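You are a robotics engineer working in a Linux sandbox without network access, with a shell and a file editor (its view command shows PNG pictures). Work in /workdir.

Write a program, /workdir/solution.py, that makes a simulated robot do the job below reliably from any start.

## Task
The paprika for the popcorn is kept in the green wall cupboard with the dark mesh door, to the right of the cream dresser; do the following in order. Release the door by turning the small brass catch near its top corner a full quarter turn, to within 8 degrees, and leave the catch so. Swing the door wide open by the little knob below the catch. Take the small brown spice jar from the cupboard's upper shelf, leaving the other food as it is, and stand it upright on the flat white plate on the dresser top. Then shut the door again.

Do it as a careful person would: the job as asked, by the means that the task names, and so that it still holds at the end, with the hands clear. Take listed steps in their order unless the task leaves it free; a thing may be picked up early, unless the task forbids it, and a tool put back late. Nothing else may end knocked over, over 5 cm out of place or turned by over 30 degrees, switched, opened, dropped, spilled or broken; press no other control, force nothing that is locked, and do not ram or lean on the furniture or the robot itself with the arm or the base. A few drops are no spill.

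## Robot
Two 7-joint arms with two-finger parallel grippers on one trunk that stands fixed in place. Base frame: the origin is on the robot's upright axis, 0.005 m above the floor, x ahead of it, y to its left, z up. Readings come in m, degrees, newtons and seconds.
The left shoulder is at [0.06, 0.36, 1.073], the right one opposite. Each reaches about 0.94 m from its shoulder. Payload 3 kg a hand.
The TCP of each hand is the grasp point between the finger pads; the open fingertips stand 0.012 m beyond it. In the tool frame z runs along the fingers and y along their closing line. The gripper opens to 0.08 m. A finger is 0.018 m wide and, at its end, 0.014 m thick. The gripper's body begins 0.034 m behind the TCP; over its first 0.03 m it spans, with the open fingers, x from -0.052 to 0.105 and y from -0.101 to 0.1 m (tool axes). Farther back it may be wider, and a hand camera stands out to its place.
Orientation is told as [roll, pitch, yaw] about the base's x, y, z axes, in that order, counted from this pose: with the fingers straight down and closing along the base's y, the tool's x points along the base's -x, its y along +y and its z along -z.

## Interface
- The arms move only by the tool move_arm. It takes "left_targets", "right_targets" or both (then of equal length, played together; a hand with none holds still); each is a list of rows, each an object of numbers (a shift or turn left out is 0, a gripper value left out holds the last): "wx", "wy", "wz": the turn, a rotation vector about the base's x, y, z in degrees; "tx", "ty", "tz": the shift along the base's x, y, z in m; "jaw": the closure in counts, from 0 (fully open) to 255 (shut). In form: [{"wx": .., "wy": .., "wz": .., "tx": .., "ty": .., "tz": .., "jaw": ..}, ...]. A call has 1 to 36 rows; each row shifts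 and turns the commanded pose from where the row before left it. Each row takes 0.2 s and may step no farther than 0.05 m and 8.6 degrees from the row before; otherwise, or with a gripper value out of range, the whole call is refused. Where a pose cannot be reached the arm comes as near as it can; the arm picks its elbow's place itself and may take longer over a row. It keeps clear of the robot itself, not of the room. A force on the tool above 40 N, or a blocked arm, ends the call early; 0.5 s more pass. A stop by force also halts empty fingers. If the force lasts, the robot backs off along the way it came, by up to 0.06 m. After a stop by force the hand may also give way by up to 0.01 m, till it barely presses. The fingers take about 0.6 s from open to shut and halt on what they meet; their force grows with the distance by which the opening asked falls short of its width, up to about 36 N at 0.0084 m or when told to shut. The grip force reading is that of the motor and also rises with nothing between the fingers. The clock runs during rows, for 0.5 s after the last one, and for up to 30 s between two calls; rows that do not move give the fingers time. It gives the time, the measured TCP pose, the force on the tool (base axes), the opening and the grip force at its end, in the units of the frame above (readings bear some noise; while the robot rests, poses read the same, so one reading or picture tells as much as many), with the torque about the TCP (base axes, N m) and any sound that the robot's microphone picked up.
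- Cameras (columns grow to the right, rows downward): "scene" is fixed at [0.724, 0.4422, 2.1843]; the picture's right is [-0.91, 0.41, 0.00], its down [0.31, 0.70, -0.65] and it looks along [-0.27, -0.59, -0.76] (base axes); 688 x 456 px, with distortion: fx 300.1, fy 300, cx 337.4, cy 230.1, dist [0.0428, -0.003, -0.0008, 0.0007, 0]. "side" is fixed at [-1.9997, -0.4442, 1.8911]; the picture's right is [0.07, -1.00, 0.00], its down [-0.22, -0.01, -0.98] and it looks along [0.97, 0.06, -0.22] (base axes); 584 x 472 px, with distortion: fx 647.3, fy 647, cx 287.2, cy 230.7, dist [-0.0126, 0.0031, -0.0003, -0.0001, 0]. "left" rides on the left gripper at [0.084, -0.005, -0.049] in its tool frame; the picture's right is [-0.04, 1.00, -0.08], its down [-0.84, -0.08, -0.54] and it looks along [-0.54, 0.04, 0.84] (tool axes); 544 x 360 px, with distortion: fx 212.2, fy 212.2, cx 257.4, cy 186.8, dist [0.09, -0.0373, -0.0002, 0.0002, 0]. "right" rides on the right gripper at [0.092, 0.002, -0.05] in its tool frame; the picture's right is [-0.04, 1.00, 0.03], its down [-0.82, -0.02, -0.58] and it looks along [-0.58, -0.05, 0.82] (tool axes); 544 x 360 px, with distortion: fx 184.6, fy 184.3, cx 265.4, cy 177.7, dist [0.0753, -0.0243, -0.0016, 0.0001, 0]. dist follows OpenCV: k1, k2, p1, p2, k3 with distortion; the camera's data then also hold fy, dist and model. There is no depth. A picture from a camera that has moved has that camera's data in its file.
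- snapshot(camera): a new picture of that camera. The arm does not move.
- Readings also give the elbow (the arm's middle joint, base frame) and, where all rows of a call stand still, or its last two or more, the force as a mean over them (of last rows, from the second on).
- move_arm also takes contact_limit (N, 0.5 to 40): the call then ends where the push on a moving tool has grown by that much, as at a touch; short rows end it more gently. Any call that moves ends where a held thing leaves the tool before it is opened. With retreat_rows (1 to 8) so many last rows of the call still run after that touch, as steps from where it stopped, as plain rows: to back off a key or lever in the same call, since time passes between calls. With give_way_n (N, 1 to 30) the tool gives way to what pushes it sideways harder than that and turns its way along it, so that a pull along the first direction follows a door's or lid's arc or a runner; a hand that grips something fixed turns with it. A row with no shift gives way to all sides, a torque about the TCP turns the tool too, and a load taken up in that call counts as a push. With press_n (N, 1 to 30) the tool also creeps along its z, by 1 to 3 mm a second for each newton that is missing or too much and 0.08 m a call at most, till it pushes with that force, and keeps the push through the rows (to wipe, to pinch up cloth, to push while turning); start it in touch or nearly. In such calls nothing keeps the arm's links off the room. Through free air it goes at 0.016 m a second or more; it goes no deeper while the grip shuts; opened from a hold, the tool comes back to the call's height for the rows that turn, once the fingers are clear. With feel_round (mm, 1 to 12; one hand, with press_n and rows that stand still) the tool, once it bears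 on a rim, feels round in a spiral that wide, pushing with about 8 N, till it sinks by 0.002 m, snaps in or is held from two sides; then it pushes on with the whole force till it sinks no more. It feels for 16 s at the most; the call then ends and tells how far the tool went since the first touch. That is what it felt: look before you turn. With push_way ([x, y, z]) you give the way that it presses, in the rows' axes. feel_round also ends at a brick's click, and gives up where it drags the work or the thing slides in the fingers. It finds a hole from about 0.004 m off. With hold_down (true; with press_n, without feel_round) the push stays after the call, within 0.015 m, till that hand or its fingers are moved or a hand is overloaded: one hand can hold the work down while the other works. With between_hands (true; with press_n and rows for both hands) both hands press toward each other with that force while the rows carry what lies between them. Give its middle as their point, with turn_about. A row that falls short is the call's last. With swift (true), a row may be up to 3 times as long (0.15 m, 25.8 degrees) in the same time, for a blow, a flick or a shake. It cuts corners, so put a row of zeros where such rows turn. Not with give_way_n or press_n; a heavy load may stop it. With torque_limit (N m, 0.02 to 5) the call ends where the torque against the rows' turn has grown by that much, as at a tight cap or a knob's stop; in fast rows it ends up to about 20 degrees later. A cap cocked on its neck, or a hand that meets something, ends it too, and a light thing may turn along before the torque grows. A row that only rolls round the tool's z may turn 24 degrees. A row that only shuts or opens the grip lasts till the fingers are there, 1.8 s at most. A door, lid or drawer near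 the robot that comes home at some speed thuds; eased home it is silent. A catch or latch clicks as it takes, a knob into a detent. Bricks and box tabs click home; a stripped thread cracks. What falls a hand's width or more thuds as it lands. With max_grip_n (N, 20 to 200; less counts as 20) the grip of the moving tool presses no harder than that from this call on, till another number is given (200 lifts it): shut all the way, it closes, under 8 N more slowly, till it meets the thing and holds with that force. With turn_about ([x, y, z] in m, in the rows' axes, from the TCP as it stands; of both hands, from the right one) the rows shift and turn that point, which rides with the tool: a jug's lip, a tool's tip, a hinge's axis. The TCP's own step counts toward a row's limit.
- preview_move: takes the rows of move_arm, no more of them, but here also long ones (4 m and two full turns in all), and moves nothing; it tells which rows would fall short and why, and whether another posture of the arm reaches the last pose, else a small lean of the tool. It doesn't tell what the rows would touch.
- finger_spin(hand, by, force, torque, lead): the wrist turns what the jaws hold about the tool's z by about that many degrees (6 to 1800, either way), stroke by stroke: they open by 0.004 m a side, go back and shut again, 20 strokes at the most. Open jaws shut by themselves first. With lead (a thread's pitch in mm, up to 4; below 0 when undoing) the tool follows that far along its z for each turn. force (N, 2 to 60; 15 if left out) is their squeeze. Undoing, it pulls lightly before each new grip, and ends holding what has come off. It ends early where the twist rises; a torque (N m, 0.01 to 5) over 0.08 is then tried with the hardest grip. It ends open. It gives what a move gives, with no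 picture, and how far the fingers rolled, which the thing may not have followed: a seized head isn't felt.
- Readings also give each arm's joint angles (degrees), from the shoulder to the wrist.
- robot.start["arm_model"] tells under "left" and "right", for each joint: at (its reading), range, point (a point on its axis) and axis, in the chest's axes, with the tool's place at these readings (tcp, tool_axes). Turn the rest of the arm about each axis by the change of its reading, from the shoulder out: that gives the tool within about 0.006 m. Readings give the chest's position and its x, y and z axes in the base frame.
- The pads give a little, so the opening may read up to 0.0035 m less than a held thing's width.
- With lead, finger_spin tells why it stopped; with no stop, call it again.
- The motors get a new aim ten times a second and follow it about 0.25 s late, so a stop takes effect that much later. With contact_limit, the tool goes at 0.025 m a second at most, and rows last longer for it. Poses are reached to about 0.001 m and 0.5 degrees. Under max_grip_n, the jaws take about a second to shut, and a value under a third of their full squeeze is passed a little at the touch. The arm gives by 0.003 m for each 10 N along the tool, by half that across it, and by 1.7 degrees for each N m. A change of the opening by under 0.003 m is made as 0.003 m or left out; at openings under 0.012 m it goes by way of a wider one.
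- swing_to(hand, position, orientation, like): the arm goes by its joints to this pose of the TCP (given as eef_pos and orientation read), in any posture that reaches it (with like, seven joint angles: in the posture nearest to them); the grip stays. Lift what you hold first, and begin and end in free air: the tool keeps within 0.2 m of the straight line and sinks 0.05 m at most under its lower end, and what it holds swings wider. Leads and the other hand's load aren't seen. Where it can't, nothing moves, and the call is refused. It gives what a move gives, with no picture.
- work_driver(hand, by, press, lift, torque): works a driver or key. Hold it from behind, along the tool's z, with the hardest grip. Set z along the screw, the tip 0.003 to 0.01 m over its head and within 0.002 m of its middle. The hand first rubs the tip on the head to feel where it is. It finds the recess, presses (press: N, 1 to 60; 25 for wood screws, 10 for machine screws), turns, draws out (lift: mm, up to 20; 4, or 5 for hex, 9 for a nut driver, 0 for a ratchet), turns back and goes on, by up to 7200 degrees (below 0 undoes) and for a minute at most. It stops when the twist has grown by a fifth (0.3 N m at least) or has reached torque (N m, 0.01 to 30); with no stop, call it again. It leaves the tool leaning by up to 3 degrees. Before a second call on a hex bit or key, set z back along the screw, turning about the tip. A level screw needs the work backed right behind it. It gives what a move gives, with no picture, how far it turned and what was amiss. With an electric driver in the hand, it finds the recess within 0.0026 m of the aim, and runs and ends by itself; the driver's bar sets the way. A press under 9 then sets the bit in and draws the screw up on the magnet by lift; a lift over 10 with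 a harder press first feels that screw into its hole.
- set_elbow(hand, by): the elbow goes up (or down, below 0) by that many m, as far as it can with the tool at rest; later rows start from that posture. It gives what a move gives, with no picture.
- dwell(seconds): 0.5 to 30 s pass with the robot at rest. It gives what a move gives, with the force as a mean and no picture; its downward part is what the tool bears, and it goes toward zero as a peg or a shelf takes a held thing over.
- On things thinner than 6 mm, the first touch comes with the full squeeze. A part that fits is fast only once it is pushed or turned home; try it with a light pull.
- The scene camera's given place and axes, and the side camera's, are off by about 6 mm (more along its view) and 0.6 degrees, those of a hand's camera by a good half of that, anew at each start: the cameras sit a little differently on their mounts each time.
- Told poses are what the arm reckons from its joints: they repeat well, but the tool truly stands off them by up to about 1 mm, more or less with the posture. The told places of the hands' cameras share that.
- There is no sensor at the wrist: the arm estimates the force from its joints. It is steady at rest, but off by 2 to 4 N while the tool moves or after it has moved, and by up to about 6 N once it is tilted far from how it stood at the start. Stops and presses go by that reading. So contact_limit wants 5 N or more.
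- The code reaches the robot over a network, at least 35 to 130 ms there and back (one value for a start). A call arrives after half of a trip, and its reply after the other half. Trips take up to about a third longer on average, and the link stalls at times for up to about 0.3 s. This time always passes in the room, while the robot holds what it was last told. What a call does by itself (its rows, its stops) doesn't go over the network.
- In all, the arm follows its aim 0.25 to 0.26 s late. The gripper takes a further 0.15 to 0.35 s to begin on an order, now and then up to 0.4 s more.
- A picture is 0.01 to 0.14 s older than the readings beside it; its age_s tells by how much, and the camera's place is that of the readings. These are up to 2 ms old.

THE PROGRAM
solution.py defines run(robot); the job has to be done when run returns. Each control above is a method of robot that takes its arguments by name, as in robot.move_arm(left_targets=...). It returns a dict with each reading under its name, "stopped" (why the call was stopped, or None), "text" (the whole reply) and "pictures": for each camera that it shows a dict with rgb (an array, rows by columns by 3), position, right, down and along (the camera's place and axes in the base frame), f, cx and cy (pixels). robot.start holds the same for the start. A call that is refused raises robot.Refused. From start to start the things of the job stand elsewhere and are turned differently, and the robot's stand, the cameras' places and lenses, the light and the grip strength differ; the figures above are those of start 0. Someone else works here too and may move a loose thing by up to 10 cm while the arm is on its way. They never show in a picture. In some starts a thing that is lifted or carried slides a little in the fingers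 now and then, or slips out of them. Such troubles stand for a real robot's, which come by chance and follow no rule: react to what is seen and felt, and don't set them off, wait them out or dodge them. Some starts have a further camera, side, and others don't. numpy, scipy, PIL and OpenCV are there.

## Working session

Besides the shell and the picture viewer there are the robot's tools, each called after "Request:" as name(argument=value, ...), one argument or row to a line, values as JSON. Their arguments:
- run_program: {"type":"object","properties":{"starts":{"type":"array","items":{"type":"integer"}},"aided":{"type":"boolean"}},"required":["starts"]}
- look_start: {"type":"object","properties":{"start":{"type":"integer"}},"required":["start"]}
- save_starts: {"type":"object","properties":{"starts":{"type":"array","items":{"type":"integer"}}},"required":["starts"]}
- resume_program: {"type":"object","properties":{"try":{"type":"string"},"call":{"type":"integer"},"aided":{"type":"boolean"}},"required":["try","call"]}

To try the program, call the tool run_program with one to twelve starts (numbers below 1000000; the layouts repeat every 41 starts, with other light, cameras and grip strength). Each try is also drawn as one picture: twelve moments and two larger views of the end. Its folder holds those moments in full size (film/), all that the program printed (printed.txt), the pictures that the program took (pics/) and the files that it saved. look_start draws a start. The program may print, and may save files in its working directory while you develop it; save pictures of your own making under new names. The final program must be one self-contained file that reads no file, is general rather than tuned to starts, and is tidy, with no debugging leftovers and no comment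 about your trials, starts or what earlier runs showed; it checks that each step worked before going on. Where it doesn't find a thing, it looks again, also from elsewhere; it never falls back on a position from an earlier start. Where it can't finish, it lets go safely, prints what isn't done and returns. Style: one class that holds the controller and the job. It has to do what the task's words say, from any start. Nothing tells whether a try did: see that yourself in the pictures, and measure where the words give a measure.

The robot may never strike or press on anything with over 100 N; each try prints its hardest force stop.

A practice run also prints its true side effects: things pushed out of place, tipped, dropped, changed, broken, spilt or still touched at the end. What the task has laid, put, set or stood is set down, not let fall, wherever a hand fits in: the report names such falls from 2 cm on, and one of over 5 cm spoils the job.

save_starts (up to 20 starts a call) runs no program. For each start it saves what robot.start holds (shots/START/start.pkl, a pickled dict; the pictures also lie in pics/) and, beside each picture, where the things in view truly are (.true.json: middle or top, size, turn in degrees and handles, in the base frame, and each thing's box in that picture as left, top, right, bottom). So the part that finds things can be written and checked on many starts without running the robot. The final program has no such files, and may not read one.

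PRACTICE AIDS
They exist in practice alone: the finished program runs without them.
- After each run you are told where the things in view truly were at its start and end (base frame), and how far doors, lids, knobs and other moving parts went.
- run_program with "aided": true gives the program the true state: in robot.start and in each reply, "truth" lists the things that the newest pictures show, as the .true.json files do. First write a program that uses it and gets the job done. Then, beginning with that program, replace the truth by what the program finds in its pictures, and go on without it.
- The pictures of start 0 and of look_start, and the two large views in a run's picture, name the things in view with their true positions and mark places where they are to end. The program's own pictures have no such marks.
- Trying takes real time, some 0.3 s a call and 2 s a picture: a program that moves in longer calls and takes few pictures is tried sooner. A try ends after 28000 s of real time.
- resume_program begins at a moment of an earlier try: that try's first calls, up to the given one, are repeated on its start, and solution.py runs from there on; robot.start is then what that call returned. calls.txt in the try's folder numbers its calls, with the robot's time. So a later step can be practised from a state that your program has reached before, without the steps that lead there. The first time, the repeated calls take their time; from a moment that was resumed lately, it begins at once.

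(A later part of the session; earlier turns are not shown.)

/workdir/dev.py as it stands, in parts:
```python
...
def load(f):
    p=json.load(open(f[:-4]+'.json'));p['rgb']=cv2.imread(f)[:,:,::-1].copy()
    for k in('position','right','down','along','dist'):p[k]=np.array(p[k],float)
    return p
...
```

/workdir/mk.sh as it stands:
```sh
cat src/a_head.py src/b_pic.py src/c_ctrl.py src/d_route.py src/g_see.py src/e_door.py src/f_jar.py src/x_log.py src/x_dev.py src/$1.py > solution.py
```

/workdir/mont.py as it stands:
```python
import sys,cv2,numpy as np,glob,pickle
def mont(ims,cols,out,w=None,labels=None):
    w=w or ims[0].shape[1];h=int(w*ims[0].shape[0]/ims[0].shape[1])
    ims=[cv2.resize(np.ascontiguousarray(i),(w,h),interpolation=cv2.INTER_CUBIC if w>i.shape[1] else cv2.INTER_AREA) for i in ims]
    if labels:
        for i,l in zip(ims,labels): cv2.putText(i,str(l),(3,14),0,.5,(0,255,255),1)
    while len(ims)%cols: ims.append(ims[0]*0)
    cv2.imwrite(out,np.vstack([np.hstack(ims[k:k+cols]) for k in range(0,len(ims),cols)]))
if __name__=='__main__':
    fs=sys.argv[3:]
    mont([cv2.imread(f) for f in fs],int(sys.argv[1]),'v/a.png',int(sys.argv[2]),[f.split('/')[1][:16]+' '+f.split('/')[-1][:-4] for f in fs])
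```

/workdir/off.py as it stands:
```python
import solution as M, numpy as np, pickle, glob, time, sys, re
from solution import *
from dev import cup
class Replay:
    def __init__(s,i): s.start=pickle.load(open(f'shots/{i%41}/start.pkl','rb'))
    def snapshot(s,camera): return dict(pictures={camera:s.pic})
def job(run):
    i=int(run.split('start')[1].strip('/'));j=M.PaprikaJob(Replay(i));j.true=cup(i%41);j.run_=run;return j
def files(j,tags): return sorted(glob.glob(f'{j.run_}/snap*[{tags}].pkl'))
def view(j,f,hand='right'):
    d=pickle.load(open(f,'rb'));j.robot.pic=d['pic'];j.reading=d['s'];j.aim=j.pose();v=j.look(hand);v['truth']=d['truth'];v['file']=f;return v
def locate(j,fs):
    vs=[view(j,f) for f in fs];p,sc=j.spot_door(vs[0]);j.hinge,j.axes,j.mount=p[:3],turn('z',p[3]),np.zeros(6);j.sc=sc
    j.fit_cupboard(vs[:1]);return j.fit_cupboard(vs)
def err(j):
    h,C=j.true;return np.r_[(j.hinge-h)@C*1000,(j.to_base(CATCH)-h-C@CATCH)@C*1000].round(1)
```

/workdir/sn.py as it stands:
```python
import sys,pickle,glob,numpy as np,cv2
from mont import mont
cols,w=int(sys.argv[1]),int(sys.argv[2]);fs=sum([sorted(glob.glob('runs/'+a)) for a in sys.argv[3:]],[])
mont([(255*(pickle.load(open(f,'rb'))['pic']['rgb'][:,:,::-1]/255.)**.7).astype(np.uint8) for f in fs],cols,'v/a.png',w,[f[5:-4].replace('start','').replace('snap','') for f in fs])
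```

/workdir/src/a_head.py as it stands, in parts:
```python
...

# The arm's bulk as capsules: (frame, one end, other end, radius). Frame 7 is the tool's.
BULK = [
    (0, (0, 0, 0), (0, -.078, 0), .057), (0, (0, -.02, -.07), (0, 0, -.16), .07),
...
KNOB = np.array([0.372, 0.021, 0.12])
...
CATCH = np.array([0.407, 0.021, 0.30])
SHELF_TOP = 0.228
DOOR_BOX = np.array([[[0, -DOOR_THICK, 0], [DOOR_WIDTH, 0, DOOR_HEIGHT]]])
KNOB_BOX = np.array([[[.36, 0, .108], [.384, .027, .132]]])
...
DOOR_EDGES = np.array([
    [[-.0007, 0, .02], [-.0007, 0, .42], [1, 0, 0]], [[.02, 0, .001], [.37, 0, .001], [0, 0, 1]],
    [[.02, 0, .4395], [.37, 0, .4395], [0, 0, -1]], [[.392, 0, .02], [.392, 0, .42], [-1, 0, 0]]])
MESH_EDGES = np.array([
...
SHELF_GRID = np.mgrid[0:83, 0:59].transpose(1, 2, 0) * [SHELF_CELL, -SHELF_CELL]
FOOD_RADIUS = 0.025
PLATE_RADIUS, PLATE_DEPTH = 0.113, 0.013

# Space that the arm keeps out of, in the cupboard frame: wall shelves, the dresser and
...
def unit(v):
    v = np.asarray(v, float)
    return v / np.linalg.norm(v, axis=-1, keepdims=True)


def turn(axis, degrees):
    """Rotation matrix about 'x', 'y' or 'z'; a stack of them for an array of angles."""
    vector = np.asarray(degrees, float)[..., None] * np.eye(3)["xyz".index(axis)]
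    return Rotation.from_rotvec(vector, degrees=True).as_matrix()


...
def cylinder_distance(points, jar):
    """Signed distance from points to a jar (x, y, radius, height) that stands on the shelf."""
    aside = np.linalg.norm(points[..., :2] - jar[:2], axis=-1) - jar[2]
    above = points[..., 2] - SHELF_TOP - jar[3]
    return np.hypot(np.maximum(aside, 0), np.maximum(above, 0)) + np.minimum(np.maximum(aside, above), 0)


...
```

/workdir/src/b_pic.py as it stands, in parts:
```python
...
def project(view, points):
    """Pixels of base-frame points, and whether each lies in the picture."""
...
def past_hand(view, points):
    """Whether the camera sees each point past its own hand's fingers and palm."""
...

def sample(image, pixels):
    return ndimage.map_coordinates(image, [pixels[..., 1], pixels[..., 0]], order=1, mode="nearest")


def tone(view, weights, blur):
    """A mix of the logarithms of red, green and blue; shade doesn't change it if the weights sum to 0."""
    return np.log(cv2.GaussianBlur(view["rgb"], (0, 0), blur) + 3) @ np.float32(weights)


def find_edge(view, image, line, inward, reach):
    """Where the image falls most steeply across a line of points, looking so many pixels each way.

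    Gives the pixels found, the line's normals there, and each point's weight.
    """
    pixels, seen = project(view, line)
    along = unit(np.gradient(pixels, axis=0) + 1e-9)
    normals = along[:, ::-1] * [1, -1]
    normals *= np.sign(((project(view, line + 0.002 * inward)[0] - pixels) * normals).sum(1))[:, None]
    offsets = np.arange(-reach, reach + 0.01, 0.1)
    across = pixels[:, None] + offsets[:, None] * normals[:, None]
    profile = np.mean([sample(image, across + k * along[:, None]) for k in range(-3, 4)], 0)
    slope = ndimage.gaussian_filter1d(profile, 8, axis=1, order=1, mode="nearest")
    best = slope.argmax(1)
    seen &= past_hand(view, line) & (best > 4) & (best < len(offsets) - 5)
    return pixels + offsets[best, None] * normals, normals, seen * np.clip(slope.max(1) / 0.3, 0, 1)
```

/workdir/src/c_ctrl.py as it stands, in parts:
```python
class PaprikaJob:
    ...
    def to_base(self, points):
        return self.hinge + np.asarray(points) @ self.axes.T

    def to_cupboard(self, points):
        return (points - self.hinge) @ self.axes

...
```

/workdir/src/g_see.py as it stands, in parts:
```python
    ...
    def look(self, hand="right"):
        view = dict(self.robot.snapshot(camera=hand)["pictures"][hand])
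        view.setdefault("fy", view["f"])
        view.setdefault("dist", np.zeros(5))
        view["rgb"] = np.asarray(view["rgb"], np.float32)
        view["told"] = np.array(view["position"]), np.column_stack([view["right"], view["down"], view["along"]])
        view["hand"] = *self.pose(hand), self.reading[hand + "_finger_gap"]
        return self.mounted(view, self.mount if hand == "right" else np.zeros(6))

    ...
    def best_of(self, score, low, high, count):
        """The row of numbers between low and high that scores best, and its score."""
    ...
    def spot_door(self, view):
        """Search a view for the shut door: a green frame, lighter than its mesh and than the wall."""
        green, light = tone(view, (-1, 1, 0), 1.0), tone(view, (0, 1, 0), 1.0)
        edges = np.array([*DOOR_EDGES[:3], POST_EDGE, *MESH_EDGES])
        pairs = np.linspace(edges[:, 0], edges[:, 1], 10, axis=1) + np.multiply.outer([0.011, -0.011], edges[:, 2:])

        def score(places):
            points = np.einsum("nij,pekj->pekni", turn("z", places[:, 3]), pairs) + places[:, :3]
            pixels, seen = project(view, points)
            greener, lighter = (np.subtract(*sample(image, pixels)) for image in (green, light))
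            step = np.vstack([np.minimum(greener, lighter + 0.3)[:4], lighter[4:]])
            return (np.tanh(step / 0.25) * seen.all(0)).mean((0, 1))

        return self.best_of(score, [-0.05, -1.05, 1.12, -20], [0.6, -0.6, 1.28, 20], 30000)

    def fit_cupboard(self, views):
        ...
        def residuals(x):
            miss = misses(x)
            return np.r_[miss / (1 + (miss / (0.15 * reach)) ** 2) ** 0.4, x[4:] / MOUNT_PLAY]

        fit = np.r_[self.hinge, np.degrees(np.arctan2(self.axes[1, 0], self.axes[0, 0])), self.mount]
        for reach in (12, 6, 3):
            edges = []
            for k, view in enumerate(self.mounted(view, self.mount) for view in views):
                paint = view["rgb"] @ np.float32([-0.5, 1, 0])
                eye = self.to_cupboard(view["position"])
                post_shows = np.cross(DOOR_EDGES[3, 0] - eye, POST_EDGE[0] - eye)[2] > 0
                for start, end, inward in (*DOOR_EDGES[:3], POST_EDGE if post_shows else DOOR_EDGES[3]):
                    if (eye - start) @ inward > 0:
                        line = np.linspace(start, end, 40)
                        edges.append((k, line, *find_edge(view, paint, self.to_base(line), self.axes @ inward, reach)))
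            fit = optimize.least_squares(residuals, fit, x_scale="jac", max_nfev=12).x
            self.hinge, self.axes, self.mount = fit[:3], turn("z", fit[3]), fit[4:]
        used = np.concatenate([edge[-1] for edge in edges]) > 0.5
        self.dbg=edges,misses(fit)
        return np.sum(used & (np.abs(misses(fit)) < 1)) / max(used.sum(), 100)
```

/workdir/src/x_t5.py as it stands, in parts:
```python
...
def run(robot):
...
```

View /workdir/v/a.png

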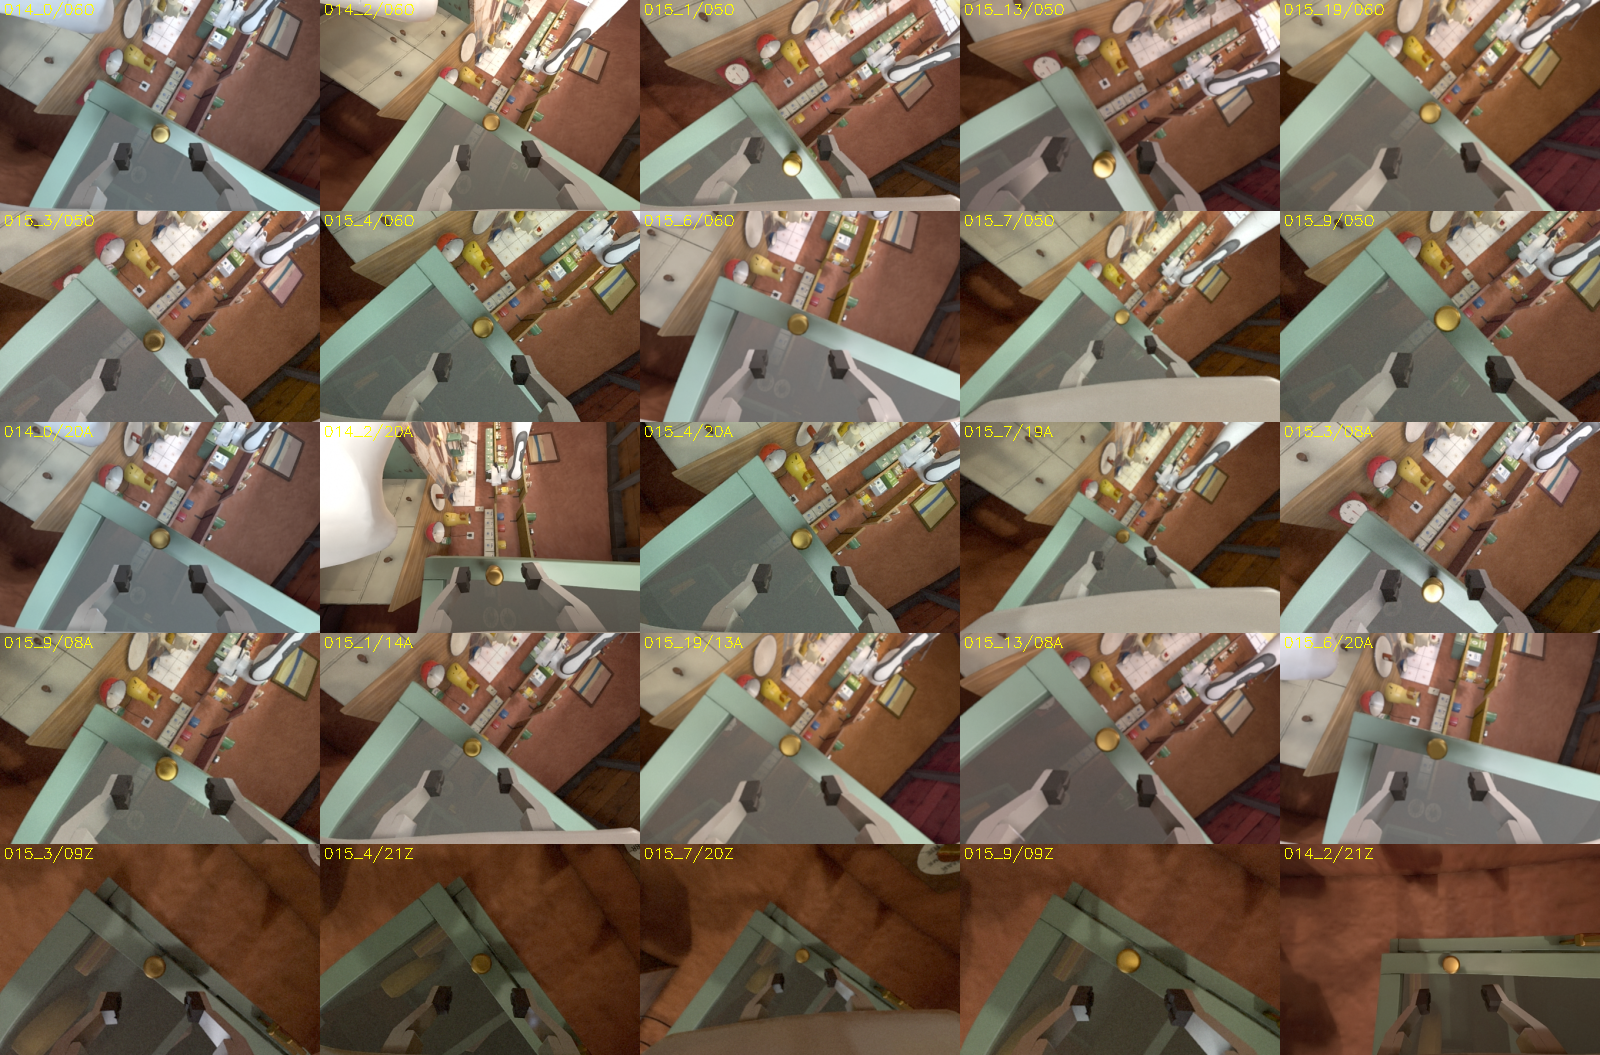

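```bash
cd /workdir && python - <<'E'
import glob,subprocess
fs=[]
for r in ['014_start0','014_start2','015_start4','015_start7']:
    H=sorted(glob.glob(f'runs/{r}/snap*H.pkl'));P=sorted(glob.glob(f'runs/{r}/snap*P.pkl'));E=sorted(glob.glob(f'runs/{r}/snap*E.pkl'))
    fs+=[H[1],P[1],E[0],E[1]]
subprocess.run(['python','sn.py','4','420']+[f[5:] for f in fs])
E
```

```text
(no output)
```

View /workdir/v/a.png

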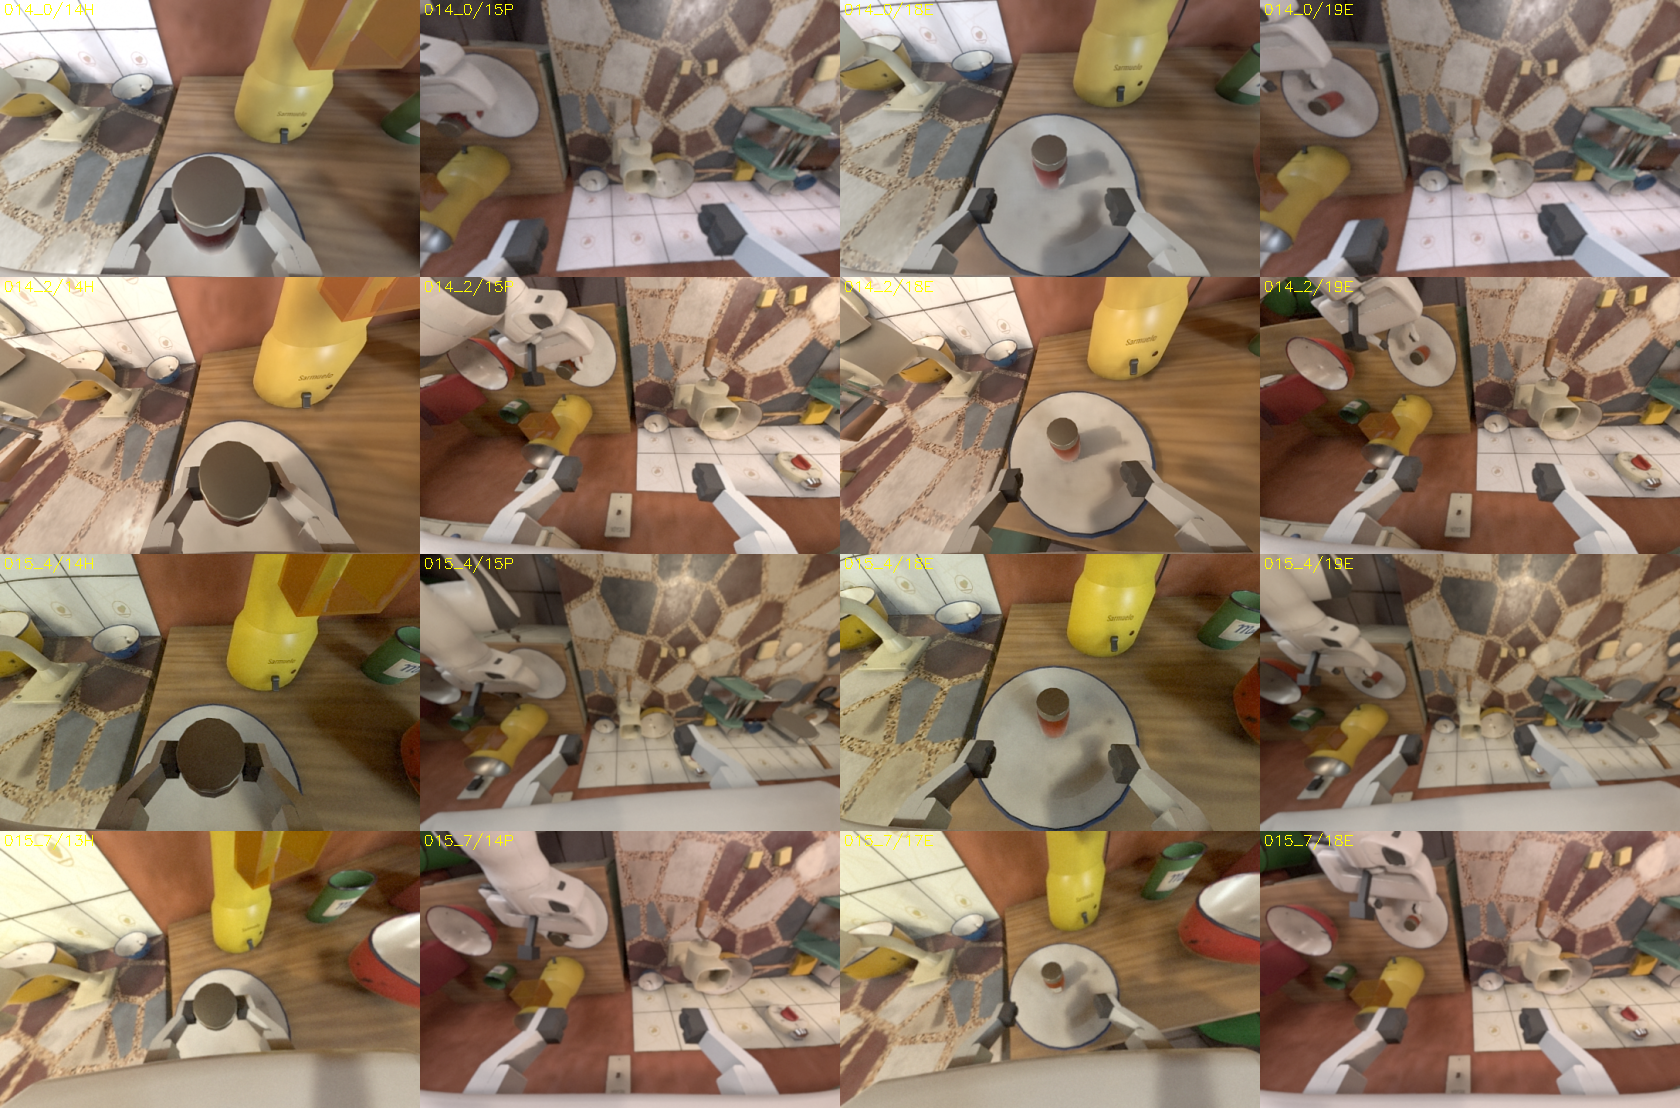

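```bash
cd /workdir && python - <<'E'
s=open('src/a_head.py').read()
s=s.replace('''[[.392, 0, .02], [.392, 0, .42], [-1, 0, 0]]])''','''[[.392, 0, .02], [.392, 0, .42], [-1, 0, 0]]])''')
open('src/a_head.py','w').write(s)
E
cat >> off.py <<'E'
import os
def ready(run):
    j=job(run);f=run+'/cal.npy'
    if not os.path.exists(f):
        locate(j,files(j,'V')+files(j,'A')[:2]+files(j,'C'));np.save(f,np.r_[j.hinge,j.axes.ravel(),j.mount])
    x=np.load(f);j.hinge,j.axes,j.mount=x[:3],x[3:12].reshape(3,3),x[12:];return j
def thing(v,name): return next((t for t in v['truth'] or [] if t['name']==name),None)
def gam(v,sc=1): return cv2.resize((255*(v['rgb'][:,:,::-1]/255.)**.65).astype(np.uint8),None,fx=sc,fy=sc,interpolation=cv2.INTER_CUBIC)
E
cat > p4.py <<'E'
from off import *
from mont import mont
ims=[]
for run,tag,k in [('014_start0','S',1),('014_start0','J',1),('015_start6','J',1),('015_start1','J',1),('014_start0','H',1),('014_start2','E',0),('015_start4','E',0),('014_start0','V',2)]:
    j=ready('runs/'+run);v=view(j,files(j,tag)[k]);t=thing(v,'spice jar');c=np.array(t['centre']);r,h=t['size'][0]/2,t['size'][2]
    sc=8;im=gam(v,sc);ring=turn('z',np.arange(0,360,15))[:,:,0]
    if tag!='H':
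      for lv,rr in((0,1),(.72,1),(.8,.87),(1,.87)):
        for p in project(v,c+[0,0,(lv-.5)*h]+ring*rr*r)[0]: cv2.circle(im,tuple(((p+.5)*sc).astype(int).tolist()),2,(0,255,0),-1)
    u,w=((project(v,c[None])[0][0]+.5)*sc).astype(int);R=int(sc*v['f']*.055/np.linalg.norm(c-v['position']));ims.append(cv2.getRectSubPix(im,(2*R,2*R),(float(u),float(w))))
    if tag=='H':print(t)
mont(ims,4,'v/a.png',360)
E
python p4.py
```

```text
{'name': 'spice jar', 'centre': [0.633, 0.047, 0.992], 'size': [0.044, 0.044, 0.081], 'yaw': -1.0, 'tilt': 8, 'foot_top_z': [0.949, 1.036]}
```

View /workdir/v/a.png

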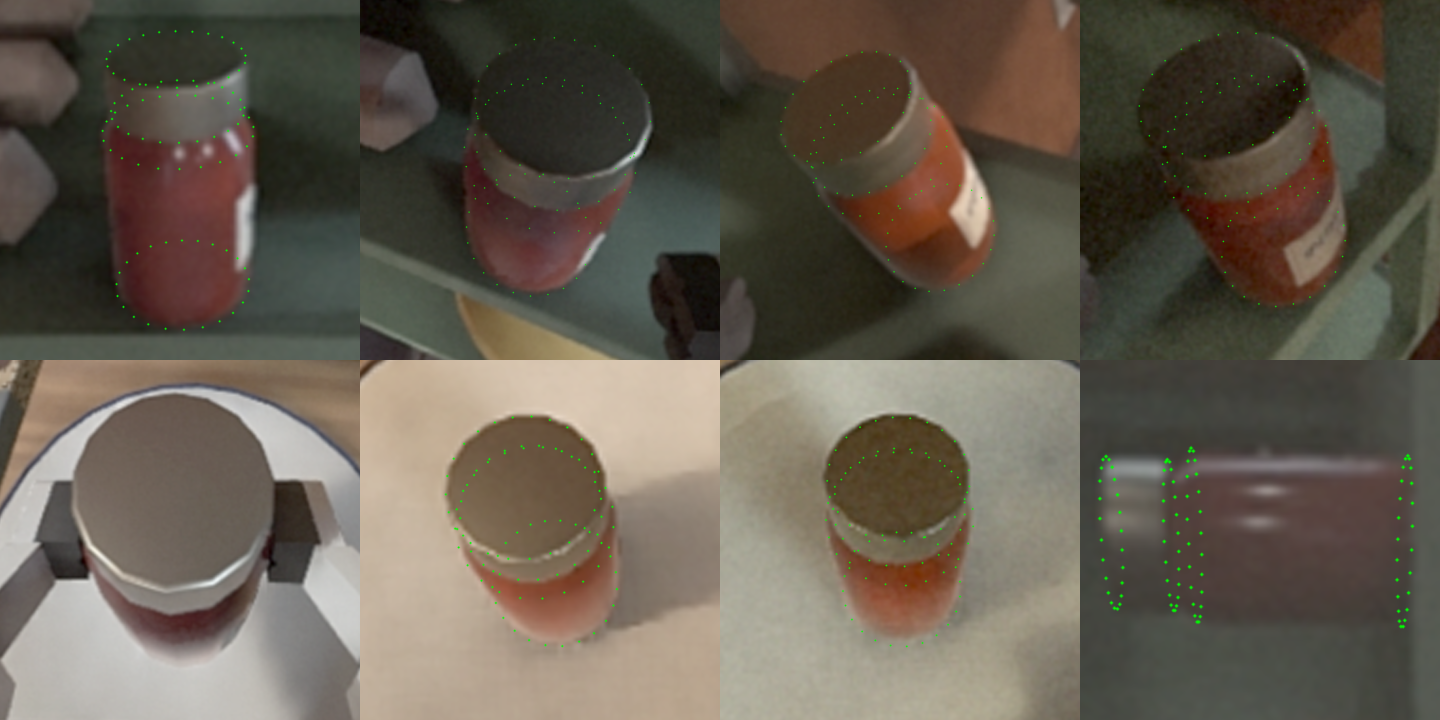

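```bash
cd /workdir && python - <<'E'
s=open('src/b_pic.py').read()
a=s.index("def sample(");b=s.index("def find_edge")
s=s[:a]+'''def sample(image, pixels):
    """An image's values between its pixels."""
    u, v = (np.clip(pixels[..., k], 0, image.shape[1 - k] - 1.001) for k in (0, 1))
    column, row = u.astype(int), v.astype(int)
    u, v = (u - column)[..., None], (v - row)[..., None]
    return ((image[row, column] * (1 - u) + image[row, column + 1] * u) * (1 - v)
            + (image[row + 1, column] * (1 - u) + image[row + 1, column + 1] * u) * v)


def colours(view, points):
    """Logarithms of red, green and blue at points, and whether the camera sees each."""
    pixels, seen = project(view, points)
    return sample(view["log"], pixels), seen & past_hand(view, points)


def steps(view, outline, width):
    """The change of colour from outside an outline to inside, so many pixels each way; 0 where unseen.

    An outline is its points, its direction at each, and roughly the way out.
    """
    points, tangents, outward = outline
    rays = points - view["position"]
    across = unit(np.cross(tangents, rays)) * np.linalg.norm(rays, axis=-1, keepdims=True) * width / view["f"]
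    across *= np.sign((across * outward).sum(-1, keepdims=True))
    (inner, outer), seen = colours(view, np.array([points - across, points + across]))
    return (inner - outer) * seen.all(0)[..., None]


def soft(values, scale=0.25):
    return values / np.hypot(values, scale)


def circle(centre, first, second, angles):
    """The outline of circles, given by two radii at right angles, at these angles in rad."""
    cos, sin = np.cos(angles)[..., None], np.sin(angles)[..., None]
    outward = cos * first[..., None, :] + sin * second[..., None, :]
    tangents = cos * second[..., None, :] - sin * first[..., None, :]
    return np.array(np.broadcast_arrays(centre[..., None, :] + outward, tangents, outward))


def jar_match(view, foot, axis, radius, width):
    """How well jars with these feet, axes and radii match a view: a red body under a grey lid."""
    axis, radius = np.broadcast_to(axis, foot.shape), np.reshape(radius, (-1, 1))
    aside = np.cross(axis, view["position"] - foot)
    limb = np.arccos(np.minimum(radius / np.linalg.norm(aside, axis=1, keepdims=True), 0.9))
    aside, up = unit(aside) * radius, axis * radius * JAR_HEIGHT
    front = np.cross(aside, axis)
    flanks = np.concatenate([circle(foot + level * up, 0.96 * front, 0.96 * aside, limb * [-1, 1])
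                             for level in np.linspace(0.1, 0.68, 6)], 2)
    flanks[1] = axis[:, None]
    bottom = circle(foot + 0.02 * up, 0.93 * front, 0.93 * aside, limb * np.linspace(-0.8, 0.8, 7))
    collar = circle(foot + 0.8 * up, 0.87 * front, 0.87 * aside, limb * np.linspace(-0.7, 0.7, 7))
    collar[2] *= -1
    lid = circle(foot + up, 0.86 * front, 0.86 * aside, np.linspace(-3, 3, 20))
    change = steps(view, np.concatenate([flanks, bottom, collar, lid], 2), width)
    return (soft(change[:, :-20] @ RED).mean(1) + soft(np.linalg.norm(change, axis=2), 0.6).mean(1)) / 2


def jar_redness(view, foot, radius):
    """How much redder than their surroundings upright jars on these feet would be in a view."""
    aside = unit(np.cross(UP, view["position"] - foot)) * np.reshape(radius, (-1, 1))
    levels = [foot + np.multiply.outer(level * JAR_HEIGHT * radius, UP) for level in (0.08, 0.3, 0.5, 0.62, 0.72)]
    on = np.hstack([circle(level, np.cross(aside, UP), aside, np.linspace(-0.7, 0.7, 4))[0] for level in levels])
    off = np.stack([level + side * aside for level in levels for side in (-1.5, 1.5)], 1)
    (inner, seen), (outer, _) = colours(view, on), colours(view, off)
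    return ((inner @ RED - 0.7 * (outer @ RED).mean(1, keepdims=True)) * seen).mean(1)


'''+s[b:]
s=s.replace("for k in range(-3, 4)], 0)","for k in range(-3, 4)], 0) @ [-0.5, 1, 0]").replace("sample(image, across",'sample(view["rgb"], across').replace("def find_edge(view, image, line","def find_edge(view, line").replace("Where the image falls most steeply across","Where the green paint ends, across")
open('src/b_pic.py','w').write(s)
s=open('src/g_see.py').read()
s=s.replace('''        view["told"] =''','''        view["log"] = np.log(cv2.GaussianBlur(view["rgb"], (0, 0), 0.8) + 4)
        view["told"] =''')
s=s.replace('''        green, light = tone(view, (-1, 1, 0), 1.0), tone(view, (0, 1, 0), 1.0)
''','').replace('''            greener, lighter = (np.subtract(*sample(image, pixels)) for image in (green, light))
''','''            change = np.subtract(*sample(view["log"], pixels))
            greener, lighter = -change @ RED, change[..., 1]
''').replace('''                paint = view["rgb"] @ np.float32([-0.5, 1, 0])
''','').replace("view, paint, ","view, ")
s+='''
    def catch_angle(self, view):
        """The angle at which the brass bar and fin match a view best, and how well."""
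        angles = np.arange(-10, 101)
        brass = np.median(colours(view, self.to_base(CATCH + np.outer(np.arange(-6, 9), [0, 0.001, 0])))[0], 0)
        points = self.to_base(CATCH + np.einsum("nij,kj->nki", turn("y", angles), CATCH_FACE))
        colour, seen = colours(view, points)
        match = (np.exp(-((colour - brass) @ RED / 0.2) ** 2 - ((colour - brass) @ YELLOW / 0.6) ** 2) * seen).mean(1)
        return angles[match > 0.93 * match.max()].mean() if match.any() else 0.0, match.max()

    def door_angle(self, view):
        """The angle at which the door's knob and outline match a view best, and how well."""
        angles = np.arange(-1, 107, 0.2)
        door = self.axes @ turn("z", angles)
        rim = circle(self.hinge + door @ (KNOB + [0, 0.002, 0]), 0.013 * door[..., 0], 0.013 * door[..., 2],
                     np.linspace(-3, 3, 20))
        start, end, inward = np.moveaxis(DOOR_EDGES[1:], 1, 0)
        edges = np.reshape(np.broadcast_arrays(np.linspace(start, end, 20), end - start, -inward), (3, -1, 3))
        outline = np.einsum("nij,okj->onki", door, edges)
        outline[0] += self.hinge
        greener = soft(-steps(view, outline, 3) @ RED)
        match = (soft(steps(view, rim, 3) @ YELLOW).mean(1) + greener.sum(1) / np.maximum((greener != 0).sum(1), 20)) / 2
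        return angles[match.argmax()], match.max()

    # ---------------------------------------------------------------- finding the jar, the food and the plate

    def spot_jar(self, views, low, high, level):
        """Search a level patch of the cupboard frame for the upright jar. Gives (x, y, radius) or None."""
        def redness(rows):
            feet = self.to_base(np.c_[rows, np.full(len(rows), level)])
            return np.mean([jar_redness(view, feet, JAR_RADII.mean()) for view in views], 0)

        place, red = self.best_of(redness, low, high, 4000)
        jar, match = self.fit_jar(views, place, level)
        self.dbg=red,match
        return jar if red > 0.2 and match > 0.25 else None

    def fit_jar(self, views, near, level):
        """The (x, y, radius) with which the upright jar's outline matches best near a place, and how well."""
        def match(rows):
            feet = self.to_base(np.c_[rows[:, :2], np.full(len(rows), level)])
            return np.mean([jar_match(view, feet, UP, rows[:, 2], 1.5) for view in views], 0)

        return self.best_of(match, [*(near - 0.015), JAR_RADII[0]], [*(near + 0.015), JAR_RADII[1]], 2000)

    def map_food(self, views):
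        """Mark the shelf's cells that are not green in any view, the jar and what it hides aside."""
        cells = np.dstack([SHELF_GRID, np.full(SHELF_GRID.shape[:2], SHELF_TOP + 0.02)])
        taken, judged = np.ones(cells.shape[:2], bool), np.zeros(cells.shape[:2], bool)
        back_wall = self.to_base(np.linspace([0.08, -0.29, 0.33], [0.34, -0.29, 0.37], 40))
        for view in views:
            eye = self.to_cupboard(view["position"])
            rays = eye + np.multiply.outer(np.linspace(0.3, 1.3, 50), cells - eye)
            colour, seen = colours(view, self.to_base(cells))
            seen &= cylinder_distance(rays, self.jar).min(0) > 0.004
            taken &= ~seen | (colour @ RED > np.median(colours(view, back_wall)[0] @ RED) + 0.2)
            judged |= seen
        self.dbg=taken & judged
        return taken & judged

    def spot_plate(self, views):
        """Search views for the plate, a white disc on the wooden top. Gives its floor's middle, or None."""
        def match(rows):
            centres, radii = self.to_base(rows[:, :3]), rows[:, 3:]
            _, _, outward = circle(centres, radii * [1, 0, 0], radii * [0, 1, 0], np.linspace(-3.05, 3.05, 36))
            rings = centres[:, None] + np.multiply.outer([0.5, 0.92, 1.07], outward)
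            total = count = 0
            for view in views:
                (middle, inner, outer), seen = colours(view, rings)
                whiter = np.minimum((outer - inner) @ YELLOW, np.where(seen[0], (outer - middle) @ YELLOW, 1))
                total += (soft(whiter) * seen[1:].all(0)).sum(1)
                count += np.maximum(seen[1:].all(0).sum(1), 24)
            return total / count

        plate, score = self.best_of(match, *PLATE_RANGE, 4000)
        self.dbg=plate,score
        return self.to_base(plate[:3] - [0, 0, PLATE_DEPTH]) if score > 0.55 else None
'''
open('src/g_see.py','w').write(s)
s=open('src/a_head.py').read()
s=s.replace('''PLATE_RADIUS, PLATE_DEPTH = 0.113, 0.013
''','''JAR_RADII, JAR_HEIGHT = np.array([0.018, 0.024]), 3.7       # the height is in radii
PLATE_RANGE = [0.28, 0.45, -0.323, 0.105], [0.68, 1.05, -0.317, 0.121]    # the rim's middle and radius
PLATE_DEPTH = 0.013
''').replace('''SHELF_TOP = 0.228
''','''CATCH_FACE = np.array([[-x, -0.012, z] for x in np.linspace(0.015, 0.038, 8) for z in (-0.005, 0, 0.005)]
                      + [[x, 0.008, 0] for x in np.linspace(-0.015, 0.015, 8)])
SHELF_TOP = 0.228
''').replace('''
# The arm's bulk''','''UP = np.array([0, 0, 1.0])
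RED, YELLOW = np.array([1, -1, 0.0]), np.array([1, 0, -1.0])  # hues, as mixes of the colours' logarithms

# The arm's bulk''')
open('src/a_head.py','w').write(s)
E
sh mk.sh x_t5
cat > p5.py <<'E'
from off import *
from mont import mont
ims=[]
for run in sorted(glob.glob('runs/'+sys.argv[1])):
    j=ready(run);print(run[5:],'catch',[np.round(j.catch_angle(view(j,f)),2).tolist() for f in files(j,'A')[:1]+files(j,'C')],'door',[np.round(j.door_angle(view(j,f)),2).tolist() for f in sorted(files(j,'A')[1:]+files(j,'OZ'))])
    S=[view(j,f) for f in files(j,'S')[:2]];t=thing(S[1],'spice jar');tr=np.r_[j.to_cupboard(np.array(t['centre']))[:2],t['size'][0]/2];t0=time.time()
    jar=j.spot_jar(S,[.02,-.28],[.4,-.03],SHELF_TOP);out=[np.round(j.dbg,2),jar is not None and ((jar-tr)*1000).round(1),round(time.time()-t0,1)]
    if jar is None: print(out);continue
    for f in files(j,'J')[:3]:
        a,m=j.fit_jar([view(j,f)],jar[:2],SHELF_TOP);out+=[((a-tr)*1000).round(1),round(m,2)]
    print('   ',*out)
    j.jar=np.r_[jar,jar[2]*JAR_HEIGHT];m=j.map_food(S);im=cv2.cvtColor(cv2.resize(j.dbg.T.astype(np.uint8)*150,None,fx=4,fy=4,interpolation=0),8)
    for t in S[1]['truth']:
        c=j.to_cupboard(np.array(t['centre']));px=lambda p:tuple((np.abs(p[:2])*800+2).astype(int).tolist())
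        if 'salami' in t['name']: d=j.axes.T@turn('z',t['yaw'])[:,0]*t['size'][0]/2;cv2.line(im,px(c-d),px(c+d),(0,255,0),1);sz=t['size']
        if 'spice' in t['name']: cv2.circle(im,px(c),17,(0,0,255),1)
    ims.append(im)
print(sz);mont(ims,5,'v/a.png',300)
E
export OMP_NUM_THREADS=1 OPENBLAS_NUM_THREADS=1; python p5.py '01[45]_start*'
```

```text
014_start0 catch [[69.44, 0.53], [89.5, 0.76]] door [[-0.0, 0.65], [103.8, 0.9], [104.2, 0.91], [0.4, 0.65]]
    [0.96 0.76] [-0.3  1.8  0.2] 0.4 [0.3 0.7 0.1] 0.79 [0.7 0.4 0.2] 0.79 [ 2.1 -2.6 -0.1] 0.36
014_start2 catch [[-3.5, 0.53], [88.0, 0.82]] door [[-0.4, 0.77], [103.4, 0.93], [103.0, 0.8], [-0.2, 0.6]]
    [0.74 0.78] [-0.3 -1.6 -0.3] 0.3 [0.3 1.6 0.2] 0.81 [1.1 0.7 0.2] 0.8 [1.4 1.4 0.4] 0.23
015_start1 catch [[0.0, 0.75], [87.5, 0.75]] door [[-0.2, 0.73], [102.6, 0.65], [103.8, 0.94], [-0.4, 0.73]]
    [1.02 0.76] [-0.7  5.4  0.7] 0.3 [0.8 3.7 0.7] 0.85 [0.4 2.1 0.6] 0.82 [2.1 0.3 1.6] 0.35
015_start13 catch [[-4.71, 0.26], [90.0, 0.79]] door [[-0.6, 0.66], [104.4, 0.67], [104.0, 0.8], [-0.6, 0.66]]
    [0.92 0.78] [-1.4 -2.7 -0. ] 0.3
015_start19 catch [[93.5, 0.6], [89.0, 0.75]] door [[-0.6, 0.69], [104.2, 0.86], [104.2, 0.86], [-0.0, 0.72]]
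    [0.51 0.72] [ 0.1 -0.3 -0.5] 0.3 [ 1.5 -0.1 -0.2] 0.72 [ -2.4 -15.2  -2. ] 0.21
015_start3 catch [[88.0, 0.56], [91.5, 0.79]] door [[-0.4, 0.67], [104.0, 0.79], [104.2, 0.59], [0.2, 0.67]]
    [0.96 0.82] [-1.3 -3.5  0.1] 0.3
015_start4 catch [[-0.33, 0.22], [90.0, 0.73]] door [[-0.6, 0.77], [103.0, 0.76], [103.0, 0.75], [0.4, 0.75]]
    [1.2  0.84] [ 0.1 -1.1  0.5] 0.3 [ 0.1 -1.7  0.2] 0.89 [-0.1 -1.7  0.1] 0.78 [ 0.  -2.   0.6] 0.52
015_start6 catch [[-4.25, 0.34], [88.0, 0.78]] door [[-0.0, 0.66], [105.6, 0.9], [105.6, 0.89], [0.6, 0.62]]
    [0.64 0.71] [-1.9 -1.2 -0.1] 0.3 [-0.9 -1.3 -0. ] 0.7 [0.3 1.2 0.4] 0.68 [-0.1  1.8  0.4] 0.71
015_start7 catch [[95.5, 0.41], [89.5, 0.68]] door [[0.2, 0.83], [104.2, 0.95], [104.0, 0.94], [0.6, 0.8]]
    [0.62 0.75] [-0.3  5.3  0.9] 0.3 [0.7 1.4 0.4] 0.83 [-0.4  0.9  0.5] 0.77 [-1.  -0.   0.5] 0.54
015_start9 catch [[-5.5, 0.38], [90.0, 0.75]] door [[0.4, 0.74], [104.0, 0.88], [104.8, 0.86], [-0.6, 0.76]]
    [0.88 0.81] [-0.5 -1.6 -0. ] 0.3
[0.173, 0.042, 0.042]
```

View /workdir/v/a.png

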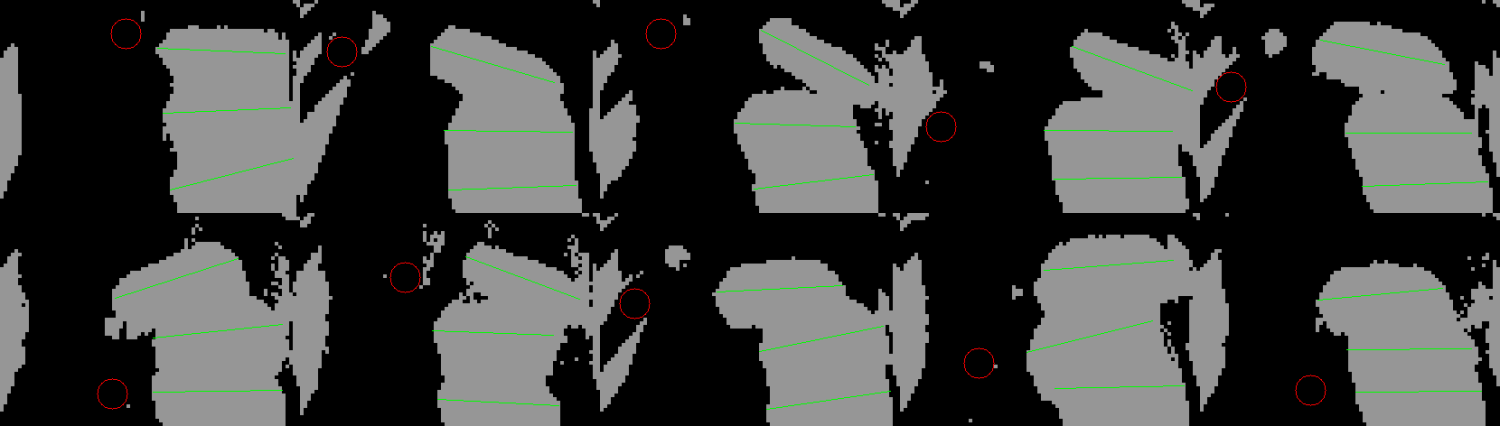

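```bash
cd /workdir && cat > p6.py <<'E'
from off import *
from mont import mont
import itertools
ims=[]
for run,tag,k in [(r,t,0) for t in 'ACS' for r in('014_start0','015_start3','015_start13','015_start7','015_start19')]:
    j=ready('runs/'+run);v=view(j,files(j,tag)[k]);T=turn('y',0 if tag=='A' else 90);c=j.to_base(CATCH+T@[-.012,-.005,0])
    sc=6;im=gam(v,sc)
    for box,col in(([(-.042,.011),(-.019,-.011),(-.008,.008)],(0,255,0)),([(-.02,.02),(-.011,.011),(-.004,.004)],(255,255,0))):
        for p in project(v,j.to_base(CATCH+np.array(list(itertools.product(*box)))@T.T))[0]: cv2.circle(im,tuple(((p+.5)*sc).astype(int).tolist()),3,col,-1)
    u,w=((project(v,c[None])[0][0]+.5)*sc).astype(int);R=int(sc*v['f']*.04/((c-v['position'])@v['axes'][:,2]));ims.append(cv2.getRectSubPix(im,(2*R,2*R),(float(u),float(w))))
mont(ims,5,'v/a.png',280)
E
python p6.py
```

```text
(no output)
```

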